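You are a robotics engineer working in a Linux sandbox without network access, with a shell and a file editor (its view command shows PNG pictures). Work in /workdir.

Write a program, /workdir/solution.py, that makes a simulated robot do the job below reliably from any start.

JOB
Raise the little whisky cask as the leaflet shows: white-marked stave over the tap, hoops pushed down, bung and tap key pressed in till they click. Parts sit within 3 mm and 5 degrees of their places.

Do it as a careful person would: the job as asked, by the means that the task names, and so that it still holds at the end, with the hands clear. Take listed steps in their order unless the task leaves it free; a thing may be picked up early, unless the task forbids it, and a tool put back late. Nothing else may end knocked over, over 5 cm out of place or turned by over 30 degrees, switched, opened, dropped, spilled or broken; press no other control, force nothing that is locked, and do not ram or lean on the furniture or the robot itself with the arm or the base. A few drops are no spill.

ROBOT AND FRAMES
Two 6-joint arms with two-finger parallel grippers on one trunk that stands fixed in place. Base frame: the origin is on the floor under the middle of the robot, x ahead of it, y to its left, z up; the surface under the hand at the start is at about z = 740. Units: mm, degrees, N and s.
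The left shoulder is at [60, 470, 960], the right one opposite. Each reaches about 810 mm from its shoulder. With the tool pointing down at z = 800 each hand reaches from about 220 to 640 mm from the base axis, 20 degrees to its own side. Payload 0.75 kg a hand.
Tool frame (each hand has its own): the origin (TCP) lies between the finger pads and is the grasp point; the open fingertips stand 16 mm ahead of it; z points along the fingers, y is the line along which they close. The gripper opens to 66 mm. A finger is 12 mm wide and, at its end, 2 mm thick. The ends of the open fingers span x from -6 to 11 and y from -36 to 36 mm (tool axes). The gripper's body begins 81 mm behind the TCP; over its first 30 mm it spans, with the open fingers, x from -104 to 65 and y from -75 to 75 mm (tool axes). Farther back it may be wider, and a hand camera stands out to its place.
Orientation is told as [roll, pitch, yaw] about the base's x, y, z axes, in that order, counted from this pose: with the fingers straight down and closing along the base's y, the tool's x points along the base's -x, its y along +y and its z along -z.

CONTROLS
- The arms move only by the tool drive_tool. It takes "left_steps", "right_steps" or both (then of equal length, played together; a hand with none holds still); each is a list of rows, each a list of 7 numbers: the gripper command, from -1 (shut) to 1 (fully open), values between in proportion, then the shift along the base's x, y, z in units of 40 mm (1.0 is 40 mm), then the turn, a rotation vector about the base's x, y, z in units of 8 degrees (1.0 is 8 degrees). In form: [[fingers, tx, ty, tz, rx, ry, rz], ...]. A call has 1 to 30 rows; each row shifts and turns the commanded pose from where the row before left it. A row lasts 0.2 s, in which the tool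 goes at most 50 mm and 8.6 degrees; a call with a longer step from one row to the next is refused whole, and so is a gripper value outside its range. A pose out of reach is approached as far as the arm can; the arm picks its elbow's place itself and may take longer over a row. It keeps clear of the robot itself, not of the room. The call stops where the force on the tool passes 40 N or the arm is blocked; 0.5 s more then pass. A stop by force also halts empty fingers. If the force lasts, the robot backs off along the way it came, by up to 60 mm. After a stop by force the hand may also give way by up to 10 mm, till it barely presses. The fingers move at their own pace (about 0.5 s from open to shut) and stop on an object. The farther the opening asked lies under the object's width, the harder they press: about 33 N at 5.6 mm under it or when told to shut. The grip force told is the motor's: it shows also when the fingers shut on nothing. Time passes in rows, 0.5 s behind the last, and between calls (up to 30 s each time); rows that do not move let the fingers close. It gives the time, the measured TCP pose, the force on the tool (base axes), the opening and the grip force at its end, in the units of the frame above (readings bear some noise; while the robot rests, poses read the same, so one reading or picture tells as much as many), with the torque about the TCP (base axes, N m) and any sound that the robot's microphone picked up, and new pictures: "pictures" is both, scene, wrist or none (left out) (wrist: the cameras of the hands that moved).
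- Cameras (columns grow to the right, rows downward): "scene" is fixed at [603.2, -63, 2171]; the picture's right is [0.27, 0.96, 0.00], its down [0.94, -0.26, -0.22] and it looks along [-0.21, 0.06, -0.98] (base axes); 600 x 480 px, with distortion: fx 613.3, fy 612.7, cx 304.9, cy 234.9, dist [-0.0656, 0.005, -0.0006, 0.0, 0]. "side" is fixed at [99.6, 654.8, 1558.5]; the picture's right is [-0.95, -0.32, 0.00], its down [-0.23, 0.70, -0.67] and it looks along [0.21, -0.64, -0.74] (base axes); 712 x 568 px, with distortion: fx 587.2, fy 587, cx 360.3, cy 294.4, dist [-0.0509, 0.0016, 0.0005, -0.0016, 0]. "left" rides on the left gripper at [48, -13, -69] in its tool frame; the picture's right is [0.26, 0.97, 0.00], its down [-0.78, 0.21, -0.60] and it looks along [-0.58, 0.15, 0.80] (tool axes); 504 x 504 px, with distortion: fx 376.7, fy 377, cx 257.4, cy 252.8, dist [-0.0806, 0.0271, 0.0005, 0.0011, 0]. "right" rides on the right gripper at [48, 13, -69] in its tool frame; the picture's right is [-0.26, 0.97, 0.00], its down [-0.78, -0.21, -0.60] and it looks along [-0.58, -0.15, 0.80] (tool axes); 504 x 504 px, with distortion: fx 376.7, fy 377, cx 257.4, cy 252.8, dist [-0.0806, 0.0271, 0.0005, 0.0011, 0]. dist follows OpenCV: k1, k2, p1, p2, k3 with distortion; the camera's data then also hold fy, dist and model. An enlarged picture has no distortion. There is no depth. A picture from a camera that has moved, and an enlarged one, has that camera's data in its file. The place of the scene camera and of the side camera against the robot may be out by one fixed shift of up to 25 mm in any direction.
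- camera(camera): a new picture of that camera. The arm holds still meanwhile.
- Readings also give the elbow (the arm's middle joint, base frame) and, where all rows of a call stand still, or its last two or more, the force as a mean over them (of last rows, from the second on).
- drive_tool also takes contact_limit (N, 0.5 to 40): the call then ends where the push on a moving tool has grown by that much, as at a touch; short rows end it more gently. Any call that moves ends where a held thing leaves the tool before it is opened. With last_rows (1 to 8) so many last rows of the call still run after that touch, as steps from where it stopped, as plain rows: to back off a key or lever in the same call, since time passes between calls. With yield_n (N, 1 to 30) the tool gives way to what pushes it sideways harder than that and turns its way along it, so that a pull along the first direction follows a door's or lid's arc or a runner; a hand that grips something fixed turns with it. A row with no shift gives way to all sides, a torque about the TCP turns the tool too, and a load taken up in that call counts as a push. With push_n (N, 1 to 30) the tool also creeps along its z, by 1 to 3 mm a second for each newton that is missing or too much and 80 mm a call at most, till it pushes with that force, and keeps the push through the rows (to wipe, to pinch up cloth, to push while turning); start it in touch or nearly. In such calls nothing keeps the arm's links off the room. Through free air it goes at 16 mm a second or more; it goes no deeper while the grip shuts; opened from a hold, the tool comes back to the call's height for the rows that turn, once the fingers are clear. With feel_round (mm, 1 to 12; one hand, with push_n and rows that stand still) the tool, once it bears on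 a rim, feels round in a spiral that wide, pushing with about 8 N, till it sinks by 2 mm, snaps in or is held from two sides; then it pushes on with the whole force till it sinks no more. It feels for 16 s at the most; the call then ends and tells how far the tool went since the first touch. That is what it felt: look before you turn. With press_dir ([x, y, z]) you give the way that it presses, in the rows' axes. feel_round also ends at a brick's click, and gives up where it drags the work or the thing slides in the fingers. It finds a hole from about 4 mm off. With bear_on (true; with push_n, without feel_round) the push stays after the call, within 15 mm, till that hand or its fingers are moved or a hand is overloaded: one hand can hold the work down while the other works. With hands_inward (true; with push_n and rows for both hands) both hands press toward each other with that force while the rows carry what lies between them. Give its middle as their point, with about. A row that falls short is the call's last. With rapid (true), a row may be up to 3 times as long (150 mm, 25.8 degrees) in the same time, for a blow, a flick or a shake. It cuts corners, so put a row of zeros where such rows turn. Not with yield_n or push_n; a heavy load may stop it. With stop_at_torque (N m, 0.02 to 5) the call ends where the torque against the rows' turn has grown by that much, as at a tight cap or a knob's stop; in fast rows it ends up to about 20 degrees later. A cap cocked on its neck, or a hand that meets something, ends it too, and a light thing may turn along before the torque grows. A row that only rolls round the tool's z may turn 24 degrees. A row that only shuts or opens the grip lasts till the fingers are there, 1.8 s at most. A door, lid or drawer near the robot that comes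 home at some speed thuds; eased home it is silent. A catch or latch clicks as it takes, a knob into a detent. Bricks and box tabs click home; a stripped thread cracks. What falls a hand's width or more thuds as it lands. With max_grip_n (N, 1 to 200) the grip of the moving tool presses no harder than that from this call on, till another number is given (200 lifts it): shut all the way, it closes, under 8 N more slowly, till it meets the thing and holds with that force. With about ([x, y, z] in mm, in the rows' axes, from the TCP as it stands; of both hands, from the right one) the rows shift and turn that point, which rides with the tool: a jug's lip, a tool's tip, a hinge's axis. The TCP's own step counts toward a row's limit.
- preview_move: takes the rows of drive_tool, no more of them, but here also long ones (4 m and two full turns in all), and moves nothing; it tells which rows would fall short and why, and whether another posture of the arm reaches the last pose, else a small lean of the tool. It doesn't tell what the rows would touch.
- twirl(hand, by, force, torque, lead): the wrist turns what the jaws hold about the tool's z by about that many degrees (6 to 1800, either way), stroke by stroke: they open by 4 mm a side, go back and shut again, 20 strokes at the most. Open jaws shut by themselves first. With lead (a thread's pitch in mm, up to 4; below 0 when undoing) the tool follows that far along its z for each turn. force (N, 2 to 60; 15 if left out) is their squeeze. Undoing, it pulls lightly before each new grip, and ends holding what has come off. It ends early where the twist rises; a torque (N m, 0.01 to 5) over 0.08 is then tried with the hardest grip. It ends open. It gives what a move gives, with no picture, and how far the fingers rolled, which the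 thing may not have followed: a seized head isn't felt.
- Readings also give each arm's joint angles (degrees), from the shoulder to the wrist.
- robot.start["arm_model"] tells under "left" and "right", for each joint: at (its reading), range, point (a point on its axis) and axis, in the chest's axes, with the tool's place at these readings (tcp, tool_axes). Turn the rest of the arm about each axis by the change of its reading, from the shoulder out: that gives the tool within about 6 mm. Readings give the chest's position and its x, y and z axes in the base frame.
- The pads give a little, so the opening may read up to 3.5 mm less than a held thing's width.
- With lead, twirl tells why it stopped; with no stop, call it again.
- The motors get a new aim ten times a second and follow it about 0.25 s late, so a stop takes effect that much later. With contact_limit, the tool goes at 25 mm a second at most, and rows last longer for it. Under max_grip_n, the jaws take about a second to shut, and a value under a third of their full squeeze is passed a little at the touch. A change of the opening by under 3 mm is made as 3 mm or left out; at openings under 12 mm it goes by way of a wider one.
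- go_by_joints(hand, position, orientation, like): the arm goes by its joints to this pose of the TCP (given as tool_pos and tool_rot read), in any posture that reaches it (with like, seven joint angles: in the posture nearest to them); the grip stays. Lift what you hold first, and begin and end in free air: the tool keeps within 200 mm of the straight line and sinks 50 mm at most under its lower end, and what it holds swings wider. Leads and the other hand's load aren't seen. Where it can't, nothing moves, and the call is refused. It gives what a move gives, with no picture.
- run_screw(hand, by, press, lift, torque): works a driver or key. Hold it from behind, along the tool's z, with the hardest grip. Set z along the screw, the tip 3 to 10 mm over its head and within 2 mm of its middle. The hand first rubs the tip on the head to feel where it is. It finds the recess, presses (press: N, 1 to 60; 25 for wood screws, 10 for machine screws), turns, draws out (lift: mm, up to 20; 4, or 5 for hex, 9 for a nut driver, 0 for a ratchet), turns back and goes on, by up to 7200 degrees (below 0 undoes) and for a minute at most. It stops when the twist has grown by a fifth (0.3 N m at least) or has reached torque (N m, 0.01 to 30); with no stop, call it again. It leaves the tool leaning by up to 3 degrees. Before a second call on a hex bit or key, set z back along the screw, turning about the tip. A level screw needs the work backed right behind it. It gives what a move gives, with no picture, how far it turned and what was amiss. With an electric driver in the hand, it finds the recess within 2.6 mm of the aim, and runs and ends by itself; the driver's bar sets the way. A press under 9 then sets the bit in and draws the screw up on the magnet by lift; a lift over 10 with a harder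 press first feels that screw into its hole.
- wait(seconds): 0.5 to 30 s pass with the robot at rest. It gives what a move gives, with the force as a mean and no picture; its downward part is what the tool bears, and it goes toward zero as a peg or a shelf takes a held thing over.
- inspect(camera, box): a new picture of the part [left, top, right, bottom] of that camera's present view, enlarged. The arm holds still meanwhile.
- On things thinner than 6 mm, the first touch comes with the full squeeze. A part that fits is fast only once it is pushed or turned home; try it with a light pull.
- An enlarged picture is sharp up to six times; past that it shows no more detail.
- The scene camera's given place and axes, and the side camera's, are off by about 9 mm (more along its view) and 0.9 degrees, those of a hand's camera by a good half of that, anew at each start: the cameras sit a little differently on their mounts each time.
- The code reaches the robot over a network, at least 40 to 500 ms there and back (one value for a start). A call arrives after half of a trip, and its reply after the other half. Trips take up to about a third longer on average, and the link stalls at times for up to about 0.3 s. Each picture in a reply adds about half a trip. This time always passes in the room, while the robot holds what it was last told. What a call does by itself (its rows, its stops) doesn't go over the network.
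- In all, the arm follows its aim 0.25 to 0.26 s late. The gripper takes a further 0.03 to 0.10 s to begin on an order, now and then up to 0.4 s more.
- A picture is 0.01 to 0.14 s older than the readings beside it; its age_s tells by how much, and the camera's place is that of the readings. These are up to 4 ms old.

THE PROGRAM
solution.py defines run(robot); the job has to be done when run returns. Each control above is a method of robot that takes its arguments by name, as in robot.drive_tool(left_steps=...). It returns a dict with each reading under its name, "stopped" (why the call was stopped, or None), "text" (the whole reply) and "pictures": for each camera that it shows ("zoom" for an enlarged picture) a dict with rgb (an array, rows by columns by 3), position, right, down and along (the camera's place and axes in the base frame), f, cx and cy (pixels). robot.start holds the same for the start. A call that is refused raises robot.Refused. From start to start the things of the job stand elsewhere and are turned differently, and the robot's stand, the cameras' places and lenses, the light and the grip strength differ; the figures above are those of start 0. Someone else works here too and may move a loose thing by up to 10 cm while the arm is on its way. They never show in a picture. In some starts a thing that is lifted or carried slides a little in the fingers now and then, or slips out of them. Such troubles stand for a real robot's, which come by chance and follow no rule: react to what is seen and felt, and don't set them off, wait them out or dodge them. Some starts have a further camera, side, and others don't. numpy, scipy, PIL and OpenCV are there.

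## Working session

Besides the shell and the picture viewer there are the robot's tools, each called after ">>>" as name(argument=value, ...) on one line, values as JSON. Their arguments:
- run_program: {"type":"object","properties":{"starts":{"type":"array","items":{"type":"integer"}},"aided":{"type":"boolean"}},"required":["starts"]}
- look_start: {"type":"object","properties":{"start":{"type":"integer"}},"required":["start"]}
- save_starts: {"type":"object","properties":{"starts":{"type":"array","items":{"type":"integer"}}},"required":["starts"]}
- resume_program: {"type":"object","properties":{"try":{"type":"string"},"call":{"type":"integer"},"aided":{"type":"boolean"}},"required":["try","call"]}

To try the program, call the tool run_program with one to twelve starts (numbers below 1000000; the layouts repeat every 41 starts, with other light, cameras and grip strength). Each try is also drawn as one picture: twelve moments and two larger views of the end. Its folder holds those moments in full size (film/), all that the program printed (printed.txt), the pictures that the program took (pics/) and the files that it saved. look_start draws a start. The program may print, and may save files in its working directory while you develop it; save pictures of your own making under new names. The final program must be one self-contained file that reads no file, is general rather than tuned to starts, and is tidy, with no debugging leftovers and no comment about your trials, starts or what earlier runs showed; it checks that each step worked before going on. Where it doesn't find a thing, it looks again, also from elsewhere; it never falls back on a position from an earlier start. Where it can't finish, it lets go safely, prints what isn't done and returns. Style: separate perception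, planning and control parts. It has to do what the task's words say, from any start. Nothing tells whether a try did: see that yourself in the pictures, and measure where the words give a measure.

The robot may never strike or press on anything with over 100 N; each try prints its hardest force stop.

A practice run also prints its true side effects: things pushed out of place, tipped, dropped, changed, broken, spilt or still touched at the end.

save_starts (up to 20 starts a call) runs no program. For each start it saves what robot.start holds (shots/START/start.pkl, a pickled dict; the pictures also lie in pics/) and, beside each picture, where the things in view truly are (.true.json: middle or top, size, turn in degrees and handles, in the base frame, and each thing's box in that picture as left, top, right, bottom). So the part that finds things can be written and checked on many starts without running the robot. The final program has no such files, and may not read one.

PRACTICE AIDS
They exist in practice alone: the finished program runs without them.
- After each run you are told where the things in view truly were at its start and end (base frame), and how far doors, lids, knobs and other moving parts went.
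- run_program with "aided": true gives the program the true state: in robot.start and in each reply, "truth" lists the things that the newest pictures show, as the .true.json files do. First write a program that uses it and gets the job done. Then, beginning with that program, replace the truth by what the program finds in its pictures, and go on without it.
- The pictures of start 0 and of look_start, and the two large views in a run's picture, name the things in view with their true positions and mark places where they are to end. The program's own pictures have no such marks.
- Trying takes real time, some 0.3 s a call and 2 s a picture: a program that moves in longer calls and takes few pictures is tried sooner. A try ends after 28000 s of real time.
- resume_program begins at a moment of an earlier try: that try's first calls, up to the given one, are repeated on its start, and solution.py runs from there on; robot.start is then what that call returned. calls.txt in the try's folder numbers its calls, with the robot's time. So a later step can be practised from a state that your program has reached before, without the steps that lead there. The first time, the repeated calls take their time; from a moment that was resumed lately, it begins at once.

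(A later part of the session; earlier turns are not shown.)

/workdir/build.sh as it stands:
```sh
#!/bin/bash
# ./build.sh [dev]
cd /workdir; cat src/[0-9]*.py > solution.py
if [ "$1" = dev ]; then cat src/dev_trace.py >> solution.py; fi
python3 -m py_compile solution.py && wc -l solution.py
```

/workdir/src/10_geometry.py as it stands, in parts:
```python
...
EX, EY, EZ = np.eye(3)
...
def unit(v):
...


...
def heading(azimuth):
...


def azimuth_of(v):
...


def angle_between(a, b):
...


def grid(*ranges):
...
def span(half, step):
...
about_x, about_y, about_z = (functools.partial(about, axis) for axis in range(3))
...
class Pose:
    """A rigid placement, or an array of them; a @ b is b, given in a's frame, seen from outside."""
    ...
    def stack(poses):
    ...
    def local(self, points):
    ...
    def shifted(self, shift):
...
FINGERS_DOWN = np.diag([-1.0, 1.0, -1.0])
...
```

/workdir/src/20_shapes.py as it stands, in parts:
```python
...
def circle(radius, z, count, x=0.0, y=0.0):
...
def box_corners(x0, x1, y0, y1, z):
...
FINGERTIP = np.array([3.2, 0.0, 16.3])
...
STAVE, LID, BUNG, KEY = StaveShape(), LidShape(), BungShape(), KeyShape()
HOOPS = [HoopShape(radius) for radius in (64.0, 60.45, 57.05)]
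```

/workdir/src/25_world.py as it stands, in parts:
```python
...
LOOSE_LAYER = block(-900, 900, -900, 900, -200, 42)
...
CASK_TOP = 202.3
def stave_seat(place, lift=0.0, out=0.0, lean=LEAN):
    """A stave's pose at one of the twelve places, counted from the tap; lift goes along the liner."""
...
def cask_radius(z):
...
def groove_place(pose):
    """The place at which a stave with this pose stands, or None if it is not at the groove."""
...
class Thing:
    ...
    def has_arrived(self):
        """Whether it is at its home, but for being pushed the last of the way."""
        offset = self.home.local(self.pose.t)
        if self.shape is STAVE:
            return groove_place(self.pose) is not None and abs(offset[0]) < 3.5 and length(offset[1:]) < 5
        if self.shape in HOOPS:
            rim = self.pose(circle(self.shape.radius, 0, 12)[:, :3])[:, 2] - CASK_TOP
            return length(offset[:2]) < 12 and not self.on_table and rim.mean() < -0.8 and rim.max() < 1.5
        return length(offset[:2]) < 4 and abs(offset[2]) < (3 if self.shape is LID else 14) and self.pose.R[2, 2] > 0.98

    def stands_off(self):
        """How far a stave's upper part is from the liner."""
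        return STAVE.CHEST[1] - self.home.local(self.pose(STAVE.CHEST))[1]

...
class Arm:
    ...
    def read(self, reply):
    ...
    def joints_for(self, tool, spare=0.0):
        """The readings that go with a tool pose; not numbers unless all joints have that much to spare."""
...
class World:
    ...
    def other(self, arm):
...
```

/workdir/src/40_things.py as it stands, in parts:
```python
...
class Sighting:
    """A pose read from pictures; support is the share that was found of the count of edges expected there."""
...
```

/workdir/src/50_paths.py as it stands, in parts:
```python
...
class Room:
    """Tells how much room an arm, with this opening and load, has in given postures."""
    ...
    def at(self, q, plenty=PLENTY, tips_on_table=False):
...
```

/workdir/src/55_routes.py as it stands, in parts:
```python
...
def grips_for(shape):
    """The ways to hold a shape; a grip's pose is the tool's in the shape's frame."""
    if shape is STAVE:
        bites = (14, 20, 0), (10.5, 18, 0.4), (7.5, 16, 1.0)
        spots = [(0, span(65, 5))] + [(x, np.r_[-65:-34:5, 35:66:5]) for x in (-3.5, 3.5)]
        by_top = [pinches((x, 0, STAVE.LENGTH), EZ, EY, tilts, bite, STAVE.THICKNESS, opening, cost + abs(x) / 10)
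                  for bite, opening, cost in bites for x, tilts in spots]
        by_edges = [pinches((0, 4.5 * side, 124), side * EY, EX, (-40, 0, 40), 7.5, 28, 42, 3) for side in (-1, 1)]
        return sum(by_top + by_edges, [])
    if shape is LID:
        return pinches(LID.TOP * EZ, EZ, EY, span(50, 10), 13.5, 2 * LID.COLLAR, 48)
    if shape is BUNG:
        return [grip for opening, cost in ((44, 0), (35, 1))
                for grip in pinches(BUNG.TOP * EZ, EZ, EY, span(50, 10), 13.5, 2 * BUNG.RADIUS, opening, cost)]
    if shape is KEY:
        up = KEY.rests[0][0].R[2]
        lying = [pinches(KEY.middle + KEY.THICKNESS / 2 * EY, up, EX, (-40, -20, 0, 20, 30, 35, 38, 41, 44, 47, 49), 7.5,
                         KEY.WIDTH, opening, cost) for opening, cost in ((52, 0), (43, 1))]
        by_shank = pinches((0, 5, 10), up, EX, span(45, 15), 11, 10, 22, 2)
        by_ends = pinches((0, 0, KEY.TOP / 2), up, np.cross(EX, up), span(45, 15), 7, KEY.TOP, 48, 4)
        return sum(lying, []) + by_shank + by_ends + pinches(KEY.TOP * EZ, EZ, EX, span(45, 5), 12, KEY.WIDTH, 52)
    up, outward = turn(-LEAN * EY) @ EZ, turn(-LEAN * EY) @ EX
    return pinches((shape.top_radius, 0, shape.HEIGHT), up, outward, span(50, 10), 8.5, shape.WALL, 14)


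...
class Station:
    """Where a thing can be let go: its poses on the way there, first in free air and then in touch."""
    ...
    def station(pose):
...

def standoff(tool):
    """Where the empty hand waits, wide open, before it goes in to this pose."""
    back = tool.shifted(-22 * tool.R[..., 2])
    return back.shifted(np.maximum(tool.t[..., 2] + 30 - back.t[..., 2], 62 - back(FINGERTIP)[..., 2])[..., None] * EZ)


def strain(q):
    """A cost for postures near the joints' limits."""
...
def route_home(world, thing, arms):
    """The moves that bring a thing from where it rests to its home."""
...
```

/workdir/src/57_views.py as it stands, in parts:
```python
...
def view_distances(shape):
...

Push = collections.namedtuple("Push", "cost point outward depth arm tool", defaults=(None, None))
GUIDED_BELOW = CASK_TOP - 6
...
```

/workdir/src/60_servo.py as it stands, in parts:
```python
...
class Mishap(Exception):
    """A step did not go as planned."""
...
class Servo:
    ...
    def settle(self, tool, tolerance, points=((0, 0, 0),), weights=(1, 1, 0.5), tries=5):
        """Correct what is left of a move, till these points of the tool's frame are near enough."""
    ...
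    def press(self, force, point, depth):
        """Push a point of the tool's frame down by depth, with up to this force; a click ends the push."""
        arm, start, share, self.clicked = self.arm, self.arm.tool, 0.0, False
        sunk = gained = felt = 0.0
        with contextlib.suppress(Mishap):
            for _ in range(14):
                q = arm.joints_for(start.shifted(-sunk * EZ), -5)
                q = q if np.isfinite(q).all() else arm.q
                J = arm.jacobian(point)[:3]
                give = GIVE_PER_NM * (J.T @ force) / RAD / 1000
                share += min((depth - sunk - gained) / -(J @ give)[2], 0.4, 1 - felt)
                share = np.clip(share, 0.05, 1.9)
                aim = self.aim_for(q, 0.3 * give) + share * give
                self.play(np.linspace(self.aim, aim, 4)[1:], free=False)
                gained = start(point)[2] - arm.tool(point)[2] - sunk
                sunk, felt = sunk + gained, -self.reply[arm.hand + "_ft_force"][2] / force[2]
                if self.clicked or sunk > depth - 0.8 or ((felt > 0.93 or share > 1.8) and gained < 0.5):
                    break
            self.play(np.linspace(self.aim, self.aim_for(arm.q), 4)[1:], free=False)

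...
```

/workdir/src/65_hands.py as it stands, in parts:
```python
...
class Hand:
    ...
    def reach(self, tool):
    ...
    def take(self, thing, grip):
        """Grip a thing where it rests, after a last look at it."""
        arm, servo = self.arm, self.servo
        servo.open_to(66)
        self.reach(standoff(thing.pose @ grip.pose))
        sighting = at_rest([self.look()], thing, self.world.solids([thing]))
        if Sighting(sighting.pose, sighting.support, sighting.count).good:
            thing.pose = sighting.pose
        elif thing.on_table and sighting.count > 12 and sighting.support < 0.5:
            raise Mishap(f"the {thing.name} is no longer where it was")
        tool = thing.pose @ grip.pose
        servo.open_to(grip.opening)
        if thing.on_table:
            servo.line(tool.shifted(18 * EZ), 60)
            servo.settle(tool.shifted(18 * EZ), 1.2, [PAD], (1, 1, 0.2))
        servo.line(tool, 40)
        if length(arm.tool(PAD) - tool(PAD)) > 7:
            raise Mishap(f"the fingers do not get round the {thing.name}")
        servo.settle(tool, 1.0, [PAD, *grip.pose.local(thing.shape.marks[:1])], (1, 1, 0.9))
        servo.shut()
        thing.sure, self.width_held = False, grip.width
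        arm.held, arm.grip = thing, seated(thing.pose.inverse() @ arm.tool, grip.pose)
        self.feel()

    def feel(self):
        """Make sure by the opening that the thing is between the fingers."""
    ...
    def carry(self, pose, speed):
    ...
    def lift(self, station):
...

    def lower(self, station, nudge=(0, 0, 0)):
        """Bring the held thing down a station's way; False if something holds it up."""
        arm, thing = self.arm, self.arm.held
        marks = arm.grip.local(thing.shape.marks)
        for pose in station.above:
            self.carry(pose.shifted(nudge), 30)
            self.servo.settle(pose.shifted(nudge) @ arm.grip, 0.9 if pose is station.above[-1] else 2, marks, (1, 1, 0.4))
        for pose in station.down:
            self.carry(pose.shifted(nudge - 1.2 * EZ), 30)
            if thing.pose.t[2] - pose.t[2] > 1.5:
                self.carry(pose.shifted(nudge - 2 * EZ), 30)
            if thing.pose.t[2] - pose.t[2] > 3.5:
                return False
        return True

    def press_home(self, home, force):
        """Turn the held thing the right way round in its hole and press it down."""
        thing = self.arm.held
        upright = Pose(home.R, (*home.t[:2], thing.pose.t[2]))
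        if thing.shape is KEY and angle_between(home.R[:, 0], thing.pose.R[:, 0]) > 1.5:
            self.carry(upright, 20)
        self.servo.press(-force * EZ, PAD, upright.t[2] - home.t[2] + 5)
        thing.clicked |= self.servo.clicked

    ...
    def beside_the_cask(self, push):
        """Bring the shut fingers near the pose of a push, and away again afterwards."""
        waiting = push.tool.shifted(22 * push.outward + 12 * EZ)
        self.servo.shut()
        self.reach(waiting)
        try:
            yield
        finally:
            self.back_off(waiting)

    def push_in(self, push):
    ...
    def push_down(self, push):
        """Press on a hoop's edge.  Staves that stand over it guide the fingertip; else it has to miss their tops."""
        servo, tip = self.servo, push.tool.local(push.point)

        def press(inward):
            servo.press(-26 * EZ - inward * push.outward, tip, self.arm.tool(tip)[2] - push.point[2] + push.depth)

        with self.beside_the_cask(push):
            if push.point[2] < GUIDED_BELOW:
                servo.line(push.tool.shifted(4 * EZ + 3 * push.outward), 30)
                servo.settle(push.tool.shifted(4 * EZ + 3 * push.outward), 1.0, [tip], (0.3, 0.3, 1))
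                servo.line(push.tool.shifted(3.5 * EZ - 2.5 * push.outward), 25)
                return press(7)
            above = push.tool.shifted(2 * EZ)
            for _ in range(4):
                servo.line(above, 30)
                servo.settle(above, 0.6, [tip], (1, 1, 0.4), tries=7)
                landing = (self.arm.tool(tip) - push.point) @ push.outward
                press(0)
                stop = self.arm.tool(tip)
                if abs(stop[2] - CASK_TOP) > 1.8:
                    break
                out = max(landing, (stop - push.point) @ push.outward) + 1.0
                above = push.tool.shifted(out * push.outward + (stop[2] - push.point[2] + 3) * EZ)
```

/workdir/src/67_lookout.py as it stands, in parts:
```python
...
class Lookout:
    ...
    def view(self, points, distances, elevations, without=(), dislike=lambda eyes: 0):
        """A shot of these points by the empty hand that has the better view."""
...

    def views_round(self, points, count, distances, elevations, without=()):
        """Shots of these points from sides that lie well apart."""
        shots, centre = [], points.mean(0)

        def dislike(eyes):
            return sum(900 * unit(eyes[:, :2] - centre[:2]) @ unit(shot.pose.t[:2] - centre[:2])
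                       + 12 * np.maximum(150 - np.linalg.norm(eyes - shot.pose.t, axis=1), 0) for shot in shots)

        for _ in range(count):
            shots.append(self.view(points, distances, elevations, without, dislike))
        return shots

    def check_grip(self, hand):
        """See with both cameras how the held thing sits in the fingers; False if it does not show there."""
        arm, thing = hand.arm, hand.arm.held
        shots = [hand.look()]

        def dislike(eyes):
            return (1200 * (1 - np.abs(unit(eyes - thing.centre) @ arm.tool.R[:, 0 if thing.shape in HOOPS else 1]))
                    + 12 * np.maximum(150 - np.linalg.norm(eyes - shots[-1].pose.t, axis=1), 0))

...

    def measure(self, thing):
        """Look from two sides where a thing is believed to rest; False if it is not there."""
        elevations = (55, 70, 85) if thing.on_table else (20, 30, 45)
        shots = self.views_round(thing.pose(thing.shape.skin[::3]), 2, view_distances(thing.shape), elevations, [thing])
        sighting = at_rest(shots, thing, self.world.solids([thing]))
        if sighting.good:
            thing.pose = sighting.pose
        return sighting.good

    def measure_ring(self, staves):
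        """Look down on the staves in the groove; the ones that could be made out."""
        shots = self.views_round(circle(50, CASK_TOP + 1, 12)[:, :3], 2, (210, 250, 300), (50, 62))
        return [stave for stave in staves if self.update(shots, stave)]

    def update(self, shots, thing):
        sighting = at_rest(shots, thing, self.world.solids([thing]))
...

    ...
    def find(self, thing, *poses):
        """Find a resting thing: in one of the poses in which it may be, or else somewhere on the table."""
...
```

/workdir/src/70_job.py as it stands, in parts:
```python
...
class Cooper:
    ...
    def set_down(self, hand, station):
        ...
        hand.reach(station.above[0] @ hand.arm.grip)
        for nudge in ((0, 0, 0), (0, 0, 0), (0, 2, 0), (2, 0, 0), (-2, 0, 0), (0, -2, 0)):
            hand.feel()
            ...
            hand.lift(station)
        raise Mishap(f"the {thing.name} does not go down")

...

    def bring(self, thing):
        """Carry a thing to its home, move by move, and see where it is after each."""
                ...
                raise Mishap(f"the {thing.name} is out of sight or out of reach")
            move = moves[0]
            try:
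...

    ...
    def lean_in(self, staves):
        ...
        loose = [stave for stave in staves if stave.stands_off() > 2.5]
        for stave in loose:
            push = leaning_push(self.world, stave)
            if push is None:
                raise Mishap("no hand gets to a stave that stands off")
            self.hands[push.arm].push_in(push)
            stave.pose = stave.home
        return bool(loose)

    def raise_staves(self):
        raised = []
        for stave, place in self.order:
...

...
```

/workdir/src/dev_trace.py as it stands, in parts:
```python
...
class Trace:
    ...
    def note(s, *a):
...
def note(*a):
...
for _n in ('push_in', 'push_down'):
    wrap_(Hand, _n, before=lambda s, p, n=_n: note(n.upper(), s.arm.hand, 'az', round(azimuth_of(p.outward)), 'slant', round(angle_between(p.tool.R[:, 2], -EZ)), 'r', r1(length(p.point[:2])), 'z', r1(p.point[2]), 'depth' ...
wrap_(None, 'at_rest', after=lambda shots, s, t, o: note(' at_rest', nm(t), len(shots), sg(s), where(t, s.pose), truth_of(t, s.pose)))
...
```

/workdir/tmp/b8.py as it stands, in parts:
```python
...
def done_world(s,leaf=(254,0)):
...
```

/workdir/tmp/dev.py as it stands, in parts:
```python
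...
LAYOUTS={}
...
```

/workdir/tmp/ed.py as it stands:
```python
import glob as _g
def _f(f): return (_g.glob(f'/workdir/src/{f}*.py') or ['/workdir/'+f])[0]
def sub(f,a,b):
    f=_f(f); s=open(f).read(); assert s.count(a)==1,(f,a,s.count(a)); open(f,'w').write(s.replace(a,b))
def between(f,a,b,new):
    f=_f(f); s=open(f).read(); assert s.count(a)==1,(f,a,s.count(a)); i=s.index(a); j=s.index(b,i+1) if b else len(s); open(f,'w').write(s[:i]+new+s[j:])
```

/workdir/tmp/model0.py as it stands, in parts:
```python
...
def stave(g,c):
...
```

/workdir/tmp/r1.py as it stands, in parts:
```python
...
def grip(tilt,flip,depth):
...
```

```bash
cd /workdir; grep -n "def box_corners" -A4 src/*.py; python - <<'E'
exec(open('tmp/ed.py').read())
between('57_views','Push = collections',None,'''Push = collections.namedtuple("Push", "kind cost point outward depth arm tool", defaults=(None, None))
# The shut fingers touch with their very edge, hook over a stave's top, or stand with their end across a hoop's rim.
BY_EDGE, BY_HOOK, BY_END = "edge", "hook", "end"
GUIDED_BELOW = CASK_TOP - 6


def waiting_pose(push, tool):
    out, up = (22, 12) if push.kind == BY_EDGE else (7, 24)
    return tool.shifted(out * push.outward + up * EZ)


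def pushing_pose(arm, push, solids):
    """(cost, tool) for the shut fingers to touch a push's point from outside, as steeply as can be."""
    tilts = {BY_EDGE: np.arange(15, 71, 5), BY_HOOK: np.arange(-55, 16, 10), BY_END: np.arange(-5, 36, 10)}[push.kind]
    swivel, tilt, roll = grid(span(75, 15), tilts, np.arange(0, 360, 15)).T
    R = about_z(azimuth_of(push.outward) + swivel) @ about_y(tilt) @ about_z(roll) @ FINGERS_DOWN
    ends, roots = (box_corners(*section) @ R.swapaxes(-1, -2) for section in ((-1.7, 8, -2, 2, 16.4), (-18.9, 17.6, -22.3, 22.3, -31)))
    if push.kind == BY_HOOK:
        share = (ends[..., 2].min(1, keepdims=True) + 5 - ends[..., 2]) / np.maximum((roots - ends)[..., 2], 1)
        ends = ends + (roots - ends) * share[..., None]
    proud = ends @ push.outward - (ends @ push.outward).min(1, keepdims=True)
    weights = np.exp(-proud * (push.kind != BY_END))[..., None]
    tools = Pose(R, push.point - (ends * weights).sum(1) / weights.sum(1))
    before, after = tools.shifted(4 * push.outward + 6 * EZ), tools.shifted(-3 * push.outward - 12 * EZ)
    postures = arm.joints_for(Pose.stack([before, waiting_pose(push, tools), after]), 5)
    awkward = 10 - np.sort(proud)[:, 2] if push.kind == BY_END else np.sort(proud)[:, 1]
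    costs = np.nan_to_num((tilt / 30) ** 2 + 0.3 * awkward + strain(postures).max(0), nan=np.inf)
    order = np.argsort(costs)[:np.isfinite(costs).sum()]
    room = Room(arm, solids, 0)
    for some in np.array_split(order, len(order) // 100 + 1) if len(order) else ():
        free = some[(room.at(postures[0, some], 8) > 2.5) & (room.at(postures[1, some], 20) > 12)]
        if len(free):
            return costs[free[0]], tools[free[0]]
    return np.inf, None


def handiest_push(world, pushes, without):
    """One of the pushes, with the arm and the tool's pose for it; None if none is within reach."""
    solids, options = world.solids(without) + [LOOSE_LAYER], []
    for push, arm in itertools.product(pushes, world.arms):
        cost, tool = pushing_pose(arm, push, solids)
        if tool is not None:
            options.append(push._replace(cost=push.cost + cost, arm=arm, tool=tool))
    return min(options, key=lambda push: push.cost, default=None)


def leaning_push(world, stave):
    """The push that lays a stave onto the liner: best where the liner backs it, else just over its tipping point."""
    outward, top = unit(stave.home.t * (1, 1, 0)), (0, -STAVE.THICKNESS / 2, STAVE.LENGTH)
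    return handiest_push(world, [Push(BY_EDGE, 0, stave.pose(STAVE.CHEST), outward, stave.stands_off() + 4),
                                 Push(BY_HOOK, 6, stave.pose(top), outward, (stave.pose(top) - stave.home(top)) @ outward + 1)], [])


def driving_push(world, hoop, futile):
    """The next push on a hoop's rim.  The hoop rocks: its middle sinks by a third of the push's depth, and its far side rises."""
    above, pushes = hoop.pose.t[2] - hoop.home.t[2], []
    for outward in map(heading, range(0, 360, 30)):
        across = unit(outward @ hoop.pose.R * (1, 1, 0))
        rim = hoop.pose(across * hoop.shape.top_radius + hoop.shape.HEIGHT * EZ)
        rise = hoop.pose.R[2] @ across * hoop.shape.radius
        hold = CASK_TOP - hoop.pose.t[2] + rise
        depth = min(1.3 * above + 0.75 * rise, 1.6 * (rise + 8), max(3 * hold - 8, 5))
        cost = -0.8 * rise + sum(3 * max(outward @ push.outward, 0) ** 4 for push in futile)
        if rim[2] < GUIDED_BELOW:
            pushes.append(Push(BY_EDGE, cost, cask_radius(rim[2]) * outward + rim[2] * EZ, outward, depth))
        elif rim[2] - CASK_TOP > max(4, depth - 6):
            pushes.append(Push(BY_END, cost, rim - outward, outward, rim[2] - CASK_TOP))
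        else:
            pushes.append(Push(BY_EDGE, cost, rim - 0.8 * outward, outward, depth))
    return handiest_push(world, [push for push in pushes if push.depth > 1.5], [hoop])
''')
sub('65_hands','waiting = push.tool.shifted(22 * push.outward + 12 * EZ)','waiting = waiting_pose(push, push.tool)')
sub('65_hands','''"""Press on a hoop's edge.  Staves that stand over it guide the fingertip; else it has to miss their tops."""''',
 '''"""Press on a hoop's rim.  Staves that stand over it guide the fingers' edge; else it has to miss their tops."""''')
sub('65_hands','''                if abs(stop[2] - CASK_TOP) > 1.8:''','''                if push.kind == BY_END or abs(stop[2] - CASK_TOP) > 1.8:''')
sub('65_hands','''            above = push.tool.shifted(2 * EZ)''','''            above = push.tool.shifted(2.5 * EZ)''')
between('65_hands','    def lower(self','    def press_home','''    def lower(self, station):
        """Bring the held thing down a station's way; False if something holds it up."""
        arm, thing = self.arm, self.arm.held
        marks = arm.grip.local(thing.shape.marks)
        for pose in station.above:
            self.carry(pose, 30)
            self.servo.settle(pose @ arm.grip, 0.9 if pose is station.above[-1] else 2, marks, (1, 1, 0.4))
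        for pose in station.down:
            self.carry(pose.shifted(-1.2 * EZ), 30)
            if thing.pose.t[2] - pose.t[2] > 1.5:
                self.carry(pose.shifted(-2 * EZ), 30)
            if thing.pose.t[2] - pose.t[2] > 3.5:
                return False
        if thing.shape is HOOPS[-1] and not thing.on_table:
            self.servo.press(-14 * EZ, FINGERTIP, arm.tool(FINGERTIP)[2] - CASK_TOP - 0.5)
        return True

''')
sub('55_routes','up, outward, span(50, 10), 8.5, shape.WALL, 14)','up, outward, span(50, 10), 6.5 if shape is HOOPS[-1] else 8.5, shape.WALL, 14)')
sub('55_routes','''def standoff(tool):''','''def varied(world, thing, station, misses):
    """A station's way after so many misses.  A stave keeps off its neighbours, and if need be shoulders them aside."""
    along, inward, _ = station.pose.R.T
    place = groove_place(station.pose) if thing.shape is STAVE else None
    if place is None:
        shift = 2 * heading(90 * misses) * (misses > 1)
        return Station(*([pose.shifted(shift) for pose in poses] for poses in (station.above, station.down)))
    neighbours = {groove_place(other.pose): other.pose for other in world.staves if other.pose and other is not thing}
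    aside = np.mean([stave_seat(k).local(neighbours[k % 12].t)[0] if k % 12 in neighbours else 3 * (k - place)
                     for k in (place - 1, place + 1)])
    sway = np.array([0, 1, -1, 0] if misses else [0]) * (1.5 + 0.5 * misses) * (-1) ** misses
    touching = [station.down[0].shifted((aside + x) * along + min(misses, 1.5) * inward) for x in sway]
    return Station([pose.shifted(aside * along) for pose in station.above], touching + station.down[1:])


def standoff(tool):''')
between('70_job','        for nudge in ((0','        raise Mishap(f"the {thing.name} does not go down")','''        for misses in range(6):
            hand.feel()
            if not self.lookout.check_grip(hand) and thing.shape in HOOPS:
                raise Mishap(f"the {thing.name} does not show in the fingers")
            way = varied(self.world, thing, station, misses)
            if hand.lower(way):
                return
            hand.lift(way)
''')
sub('dev_trace',"note(n.upper(), s.arm.hand,","note(n.upper(), p.kind, s.arm.hand,")
E
cat > tmp/b13.py <<'E'
__name__='x'
exec(open('/workdir/tmp/b8.py').read())
for m,s in list(LAYOUTS.items())[int(sys.argv[1])::2]:
    w=done_world(s); row=''
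    for t in w.loose: t.pose=None
    for k,st in enumerate(w.staves):
        st.pose=stave_seat(k,0,.5,0); p=leaning_push(w,st); st.pose=st.home
        row+=' ---' if p is None else f' {p.kind[0]}{angle_between(p.tool.R[:,2],-EZ):2.0f}'
    row+=' |'
    for kind in (BY_END,BY_EDGE):
      for k in range(12):
        o=heading(180+30*k); p=handiest_push(w,[Push(kind,0,55*o+(212 if kind==BY_END else 202)*EZ,o,10)],[])
        row+=' --' if p is None else f' {angle_between(p.tool.R[:,2],-EZ):2.0f}'
      row+=' |'
    print(f'{s:2d}',row,flush=True)
E
(timeout 570 python tmp/b13.py 0 > tmp/o0.txt 2>&1 & timeout 570 python tmp/b13.py 1 > tmp/o1.txt 2>&1; wait); cat tmp/o0.txt tmp/o1.txt
```

```text
src/20_shapes.py:33:def box_corners(x0, x1, y0, y1, z):
src/20_shapes.py-34-    return np.array([[x0, y0, z], [x1, y0, z], [x1, y1, z], [x0, y1, z]], float)
src/20_shapes.py-35-
src/20_shapes.py-36-
src/20_shapes.py-37-class Solid:
 0  e15 e15 e20 e15 e15 e15 e30 e15 e15 e15 e20 e15 |  5  5  5  5  5  5 15  5  5  5  5  5 | 15 15 15 15 15 15 20 15 15 15 15 15 |
 2  e15 e15 e20 e15 e15 e20 e35 e20 e15 e15 e20 e15 |  5  5  5  5  5 15 35 15  5  5  5  5 | 15 15 15 15 15 15 35 15 15 15 15 15 |
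 4  e15 e15 e15 e15 e15 e25 e15 e15 e15 e15 e15 e15 |  5  5  5  5  5  5  5  5  5  5  5  5 | 15 15 15 15 15 15 15 15 15 15 15 15 |
 6  e15 e15 e20 e15 e15 e25 e30 e15 e15 e15 e20 e15 |  5  5  5  5 15 25 25  5  5  5  5  5 | 15 15 15 15 15 25 25 15 15 15 15 15 |
10  e15 e15 e20 e25 e35 e55 h25 e25 e15 e15 e15 e15 |  5  5 15 35 -- -- -- 25 15  5  5  5 | 15 15 15 30 35 55 -- 20 15 15 15 15 |
14  e15 e15 e15 e20 e25 e40 e35 e15 e15 e15 e15 e15 |  5  5  5 25 35 -- 25  5  5  5  5  5 | 15 15 15 20 30 45 30 15 15 15 15 15 |
21  e15 e15 e15 e15 e15 e20 e45 e35 e20 e15 e20 e15 |  5  5  5  5  5 15 35 35 25 15 15  5 | 15 15 15 15 15 15 40 35 20 15 15 15 |
 1  e15 e15 e15 e15 e15 e15 e20 e15 e15 e15 e20 e15 |  5  5  5  5  5 15  5  5  5  5  5  5 | 15 15 15 15 15 15 15 15 15 15 15 15 |
 3  e15 e15 e15 e15 e25 e30 e15 e15 e15 e15 e15 e15 |  5  5  5  5  5  5  5  5  5  5  5  5 | 15 15 15 15 15 15 15 15 15 15 15 15 |
 5  e15 e15 e15 e15 e15 e15 e15 e15 e15 e15 e15 e15 |  5  5  5  5  5  5  5  5  5  5  5  5 | 15 15 15 15 15 15 15 15 15 15 15 15 |
 7  e15 e15 e20 e15 e15 e25 h35 e30 e15 e15 e20 e15 | 15  5  5  5 15 25 -- 25 15 15  5  5 | 15 15 15 15 15 25 60 25 15 15 15 15 |
11  e15 e15 e15 e15 e20 e35 e20 e15 e15 e15 e15 e15 |  5  5  5  5  5  5  5  5  5  5  5  5 | 15 15 15 15 20 35 15 15 15 15 15 15 |
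15  e15 e15 e20 e15 e20 e35 e50 e20 e15 e15 e15 e15 |  5 15 15 15 25 35 -- 15  5  5  5  5 | 15 15 15 15 20 35 45 15 15 15 15 15 |
32  e15 e15 e15 e15 e15 e15 e15 e15 e15 e15 e15 e15 |  5  5  5  5  5  5  5  5  5  5  5  5 | 15 15 15 15 15 15 15 15 15 15 15 15 |
```

```bash
cd /workdir; python - <<'E'
exec(open('tmp/ed.py').read())
between('67_lookout','    def views_round','    def check_grip','''    def two_views(self, points, distances, elevations, without=(), earlier=()):
        """Shots of these points from sides that lie well apart, and not from where the earlier ones were taken."""
        shots, centre = [], points.mean(0)

        def dislike(eyes):
            return (sum(900 * unit(eyes[:, :2] - centre[:2]) @ unit(shot.pose.t[:2] - centre[:2]) for shot in shots)
                    + sum(12 * np.maximum(150 - np.linalg.norm(eyes - shot.pose.t, axis=1), 0) for shot in [*shots, *earlier]))

        for _ in range(2):
            shots.append(self.view(points, distances, elevations, without, dislike))
        return shots

''')
between('67_lookout','    def measure(self','    def update','''    def measure(self, thing):
        """Look from two sides, and if need be from two more, where a thing is believed to rest; False if it is not there."""
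        elevations, shots = (55, 70, 85) if thing.on_table else (20, 30, 45), ()
        for _ in range(2):
            shots = self.two_views(thing.pose(thing.shape.skin[::3]), view_distances(thing.shape), elevations, [thing], shots)
            if self.update(shots, thing):
                return True
        return False

    def measure_ring(self, staves):
        """Look down on the staves in the groove; the ones that could be made out."""
        shots = self.two_views(circle(50, CASK_TOP + 1, 12)[:, :3], (210, 250, 300), (50, 62))
        return [stave for stave in staves if self.update(shots, stave)]

''')
sub('65_hands','''        if Sighting(sighting.pose, sighting.support, sighting.count).good:
            thing.pose''','''        if sighting.support > (0.6 if thing.on_table else 0.7) and sighting.count > 12:
            thing.pose''')
between('70_job','    def bring(self','            move = moves[0]','''    def bring(self, thing, anew=False):
        """Carry a thing to its home, move by move, and see where it is after each."""
        if thing.pose is None:
            self.lookout.find(thing, thing.home)
        for _ in range(9):
            if thing.has_arrived() and not anew:
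                return
            moves, anew = route_home(self.world, thing, self.world.arms), False
            if not moves:
                raise Mishap(f"the {thing.name} is out of reach")
''')
between('70_job','        for stave in loose:','    def raise_staves','''        for stave in loose:
            push = leaning_push(self.world, stave)
            if push is None:
                self.bring(stave, anew=True)
            else:
                self.hands[push.arm].push_in(push)
                stave.pose = stave.home
        return bool(loose)

''')
sub('70_job','''        for _ in range(14):
            self.bring(hoop)
''','''        for _ in range(16):
            self.bring(hoop, anew=len(futile) % 2 == 1 and hoop.over_the_staves().max() > -0.5)
''')
sub('25_world','''            rim = self.pose(circle(self.shape.radius, 0, 12)[:, :3])[:, 2] - CASK_TOP
''','''            rim = self.over_the_staves()
''')
sub('25_world','''    def stands_off(self):''','''    def over_the_staves(self):
        """How high points of a hoop's lower edge are over the staves' tops."""
        return self.pose(circle(self.shape.radius, 0, 12)[:, :3])[:, 2] - CASK_TOP

    def stands_off(self):''')
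E
./build.sh dev; cat tmp/mock.py | head -70
```

```text
2537 solution.py
# kinematic mock: no pictures, perfect calibration
import os,sys; os.makedirs('/tmp/mock',exist_ok=True); os.chdir('/tmp/mock')
exec(open('/workdir/tmp/dev.py').read())
class Mock:
    class Refused(Exception): pass
    def __init__(s,n):
        s.start=start_of(n); s.r=dict(s.start,stopped=None,text=''); s.ch={h:Chain(h,s.start) for h in HANDS}
        s.cmd={h:pose_from_reading(s.start[h+'_tool_pos'],s.start[h+'_tool_rot']) for h in HANDS}; s.t=0; s.grip=9
    def out(s,h):
        p=s.cmd[h]; q=s.ch[h].solve(p); assert np.isfinite(q).all(),'unreachable command'
        sv=s.servos[h]; q=q+sv.sag(q); old=s.ch[h].joints_of(s.r[h+'_joint angles']); q=np.clip(old,q-sv.friction(q),q+sv.friction(q)); p=s.ch[h].tool(q)
        s.r=dict(s.r); s.r.update({h+'_tool_pos':p.t.tolist(),h+'_tool_rot':angles_of(p).tolist(),h+'_joint angles':np.insert(q*s.ch[h].signs,2,0).tolist(),'time_s':s.t}); return s.r
    def go_by_joints(s,hand,position,orientation,like): s.cmd[hand]=pose_from_reading(position,orientation); s.t+=1; return s.out(hand)
    def drive_tool(s,**k):
        for h in HANDS:
            for row in k.get(h+'_steps',()):
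                st=np.array(row[1:])*ROW_UNITS; assert length(st[:3])<50 and length(st[3:])<8.6 and abs(row[0])<=1
                s.cmd[h]=s.cmd[h].moved(st); s.t+=.2; s.out(h); s.r[h+'_gripper_width']=max(33*(row[0]+1),s.grip-1,0)
        s.t+=.8; return s.r
    def camera(s,camera): s.t+=.4; return s.r
def true_things(n):
    T={}
    for f in glob.glob(f'/workdir/shots/{n%41}/**/*.true.json',recursive=True):
        d=json.load(open(f))
        for t in (d if isinstance(d,list) else d.get('things',[])): T[t['name']]=np.array(t['centre'])[:2]-MARKED[n%41]+(11,135.9)
    return T
def mock_job(n):
    robot=Mock(n); job=Cooper(robot); robot.servos={a.hand:h.servo for a,h in job.hands.items()}; w=job.world
    for a in w.arms: a.stand=standing(*(MARKED[n%41]-(11,135.9)),TABLE).inverse()
    T=true_things(n); TRUE.clear(); rng=np.random.default_rng(n); sol=list(FIXTURE_SOLIDS)
    for th,nm,d in zip(w.hoops+[w.lid],('large hoop','medium hoop','small hoop','cask lid'),((-90,-175),(130,-190),(-105,305),(-110,145))):
        TRUE[th.shape]=standing(*T.get(nm,d),0); sol+=[x.placed(TRUE[th.shape]) for x in th.shape.solids]+[drum(66,0,14).placed(TRUE[th.shape])]
    for th in (w.bung,w.key):
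        for _ in range(999):
            p=standing(rng.uniform(-142,200),rng.uniform(-340,60),0,rng.uniform(0,360))@th.shape.rests[0][0]
            if min(x.gap(p(th.shape.skin)).min() for x in sol)>12 and cdist([p.t[:2]],w.shoulders()[:,:2]).min()<600: break
        TRUE[th.shape]=p; sol+=[x.placed(p) for x in th.shape.solids]
    return robot,job
TRUE={}; LOG=[]
find_bench=lambda *a: Pose()
find_leaflet=lambda *a: standing(230,0,0)
def _sight(self,shot):
    if len(self.calibration.sightings)<14: self.calibration.see_bench(shot.pose,np.diag([10,10,10,500,500,500.]))
    return True
Hand.sight=_sight
at_rest=lambda shots,thing,others: Sighting(getattr(thing,'true',thing.pose),1,100)
in_the_fingers=lambda shots,arm,others: (LOG.append('!1view') if len(shots)<2 else 0, Sighting(arm.held.pose,1,100))[1]
whiteness=lambda shots,stave: -length(stave.pose.t)
def scan_table(shot,shape,others): p=TRUE[shape](shape.skin); return [TRUE[shape]] if (shot.shows(p)&unhidden(p,shot.pose.t,others)).mean()>.7 and length(p[0]-shot.pose.t)<500 else []
on_the_table=lambda shots,shape,guess,others,doubt: Sighting(guess,float(guess is TRUE[shape]),100)
_take=Hand.take
def take(self,thing,grip):
    self.servo.robot.grip=grip.width
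    if thing.shape is not STAVE: LOG.append(f'{thing.name[:3]}:{self.arm.hand[0]}{angle_between((thing.pose@grip.pose).R[:,2],-EZ):.0f}')
    _take(self,thing,grip)
Hand.take=take
_push=Hand.push_down
def push_down(self,p):
    self.servo.robot.grip=0; LOG.append(f'p{self.arm.hand[0]}{azimuth_of(p.outward):.0f}/{angle_between(p.tool.R[:,2],-EZ):.0f}'); _push(self,p)
    h=[h for h in self.world.hoops if h.has_arrived()][-1]; d=min(p.depth,18)*np.random.uniform(.8,1.2)
    h.true=h.pose.moved(np.r_[0,0,-.37*d,np.cross(EZ,p.outward)*.63*d/60/RAD])
Hand.push_down=push_down
_let=Hand.let_go
def let_go(self,o):
    h=self.arm.held; _let(self,o)
    if h and h.shape in HOOPS and not h.on_table: h.true=Pose(t=(0,0,min(h.home.t[2]+24,199)))
Hand.let_go=let_go
def _press(self,force,point,depth): self.line(self.arm.tool.shifted(-min(depth-5,12)*EZ),30); self.clicked=True
Servo.press=_press
if __name__=='__main__':
```

```bash
cd /workdir; sed -i 's/min(h.home.t\[2\]+24,199)/min(h.home.t[2]+24,196.5)/' tmp/mock.py; (timeout 570 python tmp/mock.py 0 > tmp/o0.txt 2>&1 & timeout 570 python tmp/mock.py 10 > tmp/o1.txt 2>&1; wait); tail -n 5 tmp/o0.txt tmp/o1.txt | cut -c1-600
```

```text
==> tmp/o0.txt <==
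0 sim 1438 cpu 63 [41/1] [123/8] [681/23] [697/24] lar:r11 pl60/15 pr-120/15 pl60/15 pr-120/15 [826/31] med:r11 pl60/15 pr-120/15 pl60/15 pr-120/15 [948/37] sma:l11 pl60/5 pr-120/15 pl60/15 pr-120/15 [1090/44] lid:l10 [1158/47] bun:r0 bun:r10 bun:r10 [1300/56] tap:r0 tap:r41 tap:l15 [1438/63]

==> tmp/o1.txt <==
10 sim 1459 cpu 53 [41/1] [85/4] [688/17] [697/18] lar:l30 pl90/15 pr-90/25 pl90/15 pr-90/25 pl90/15 [870/26] med:r50 pl90/15 pr-90/30 pl90/15 pr-90/30 [1011/33] sma:l11 pl90/5 pl-120/15 pl60/15 pl-120/15 pl30/20 [1201/41] lid:l20 [1247/43] bun:r50 bun:l10 [1319/47] tap:r20 tap:l20 tap:l15 [1459/53]
```

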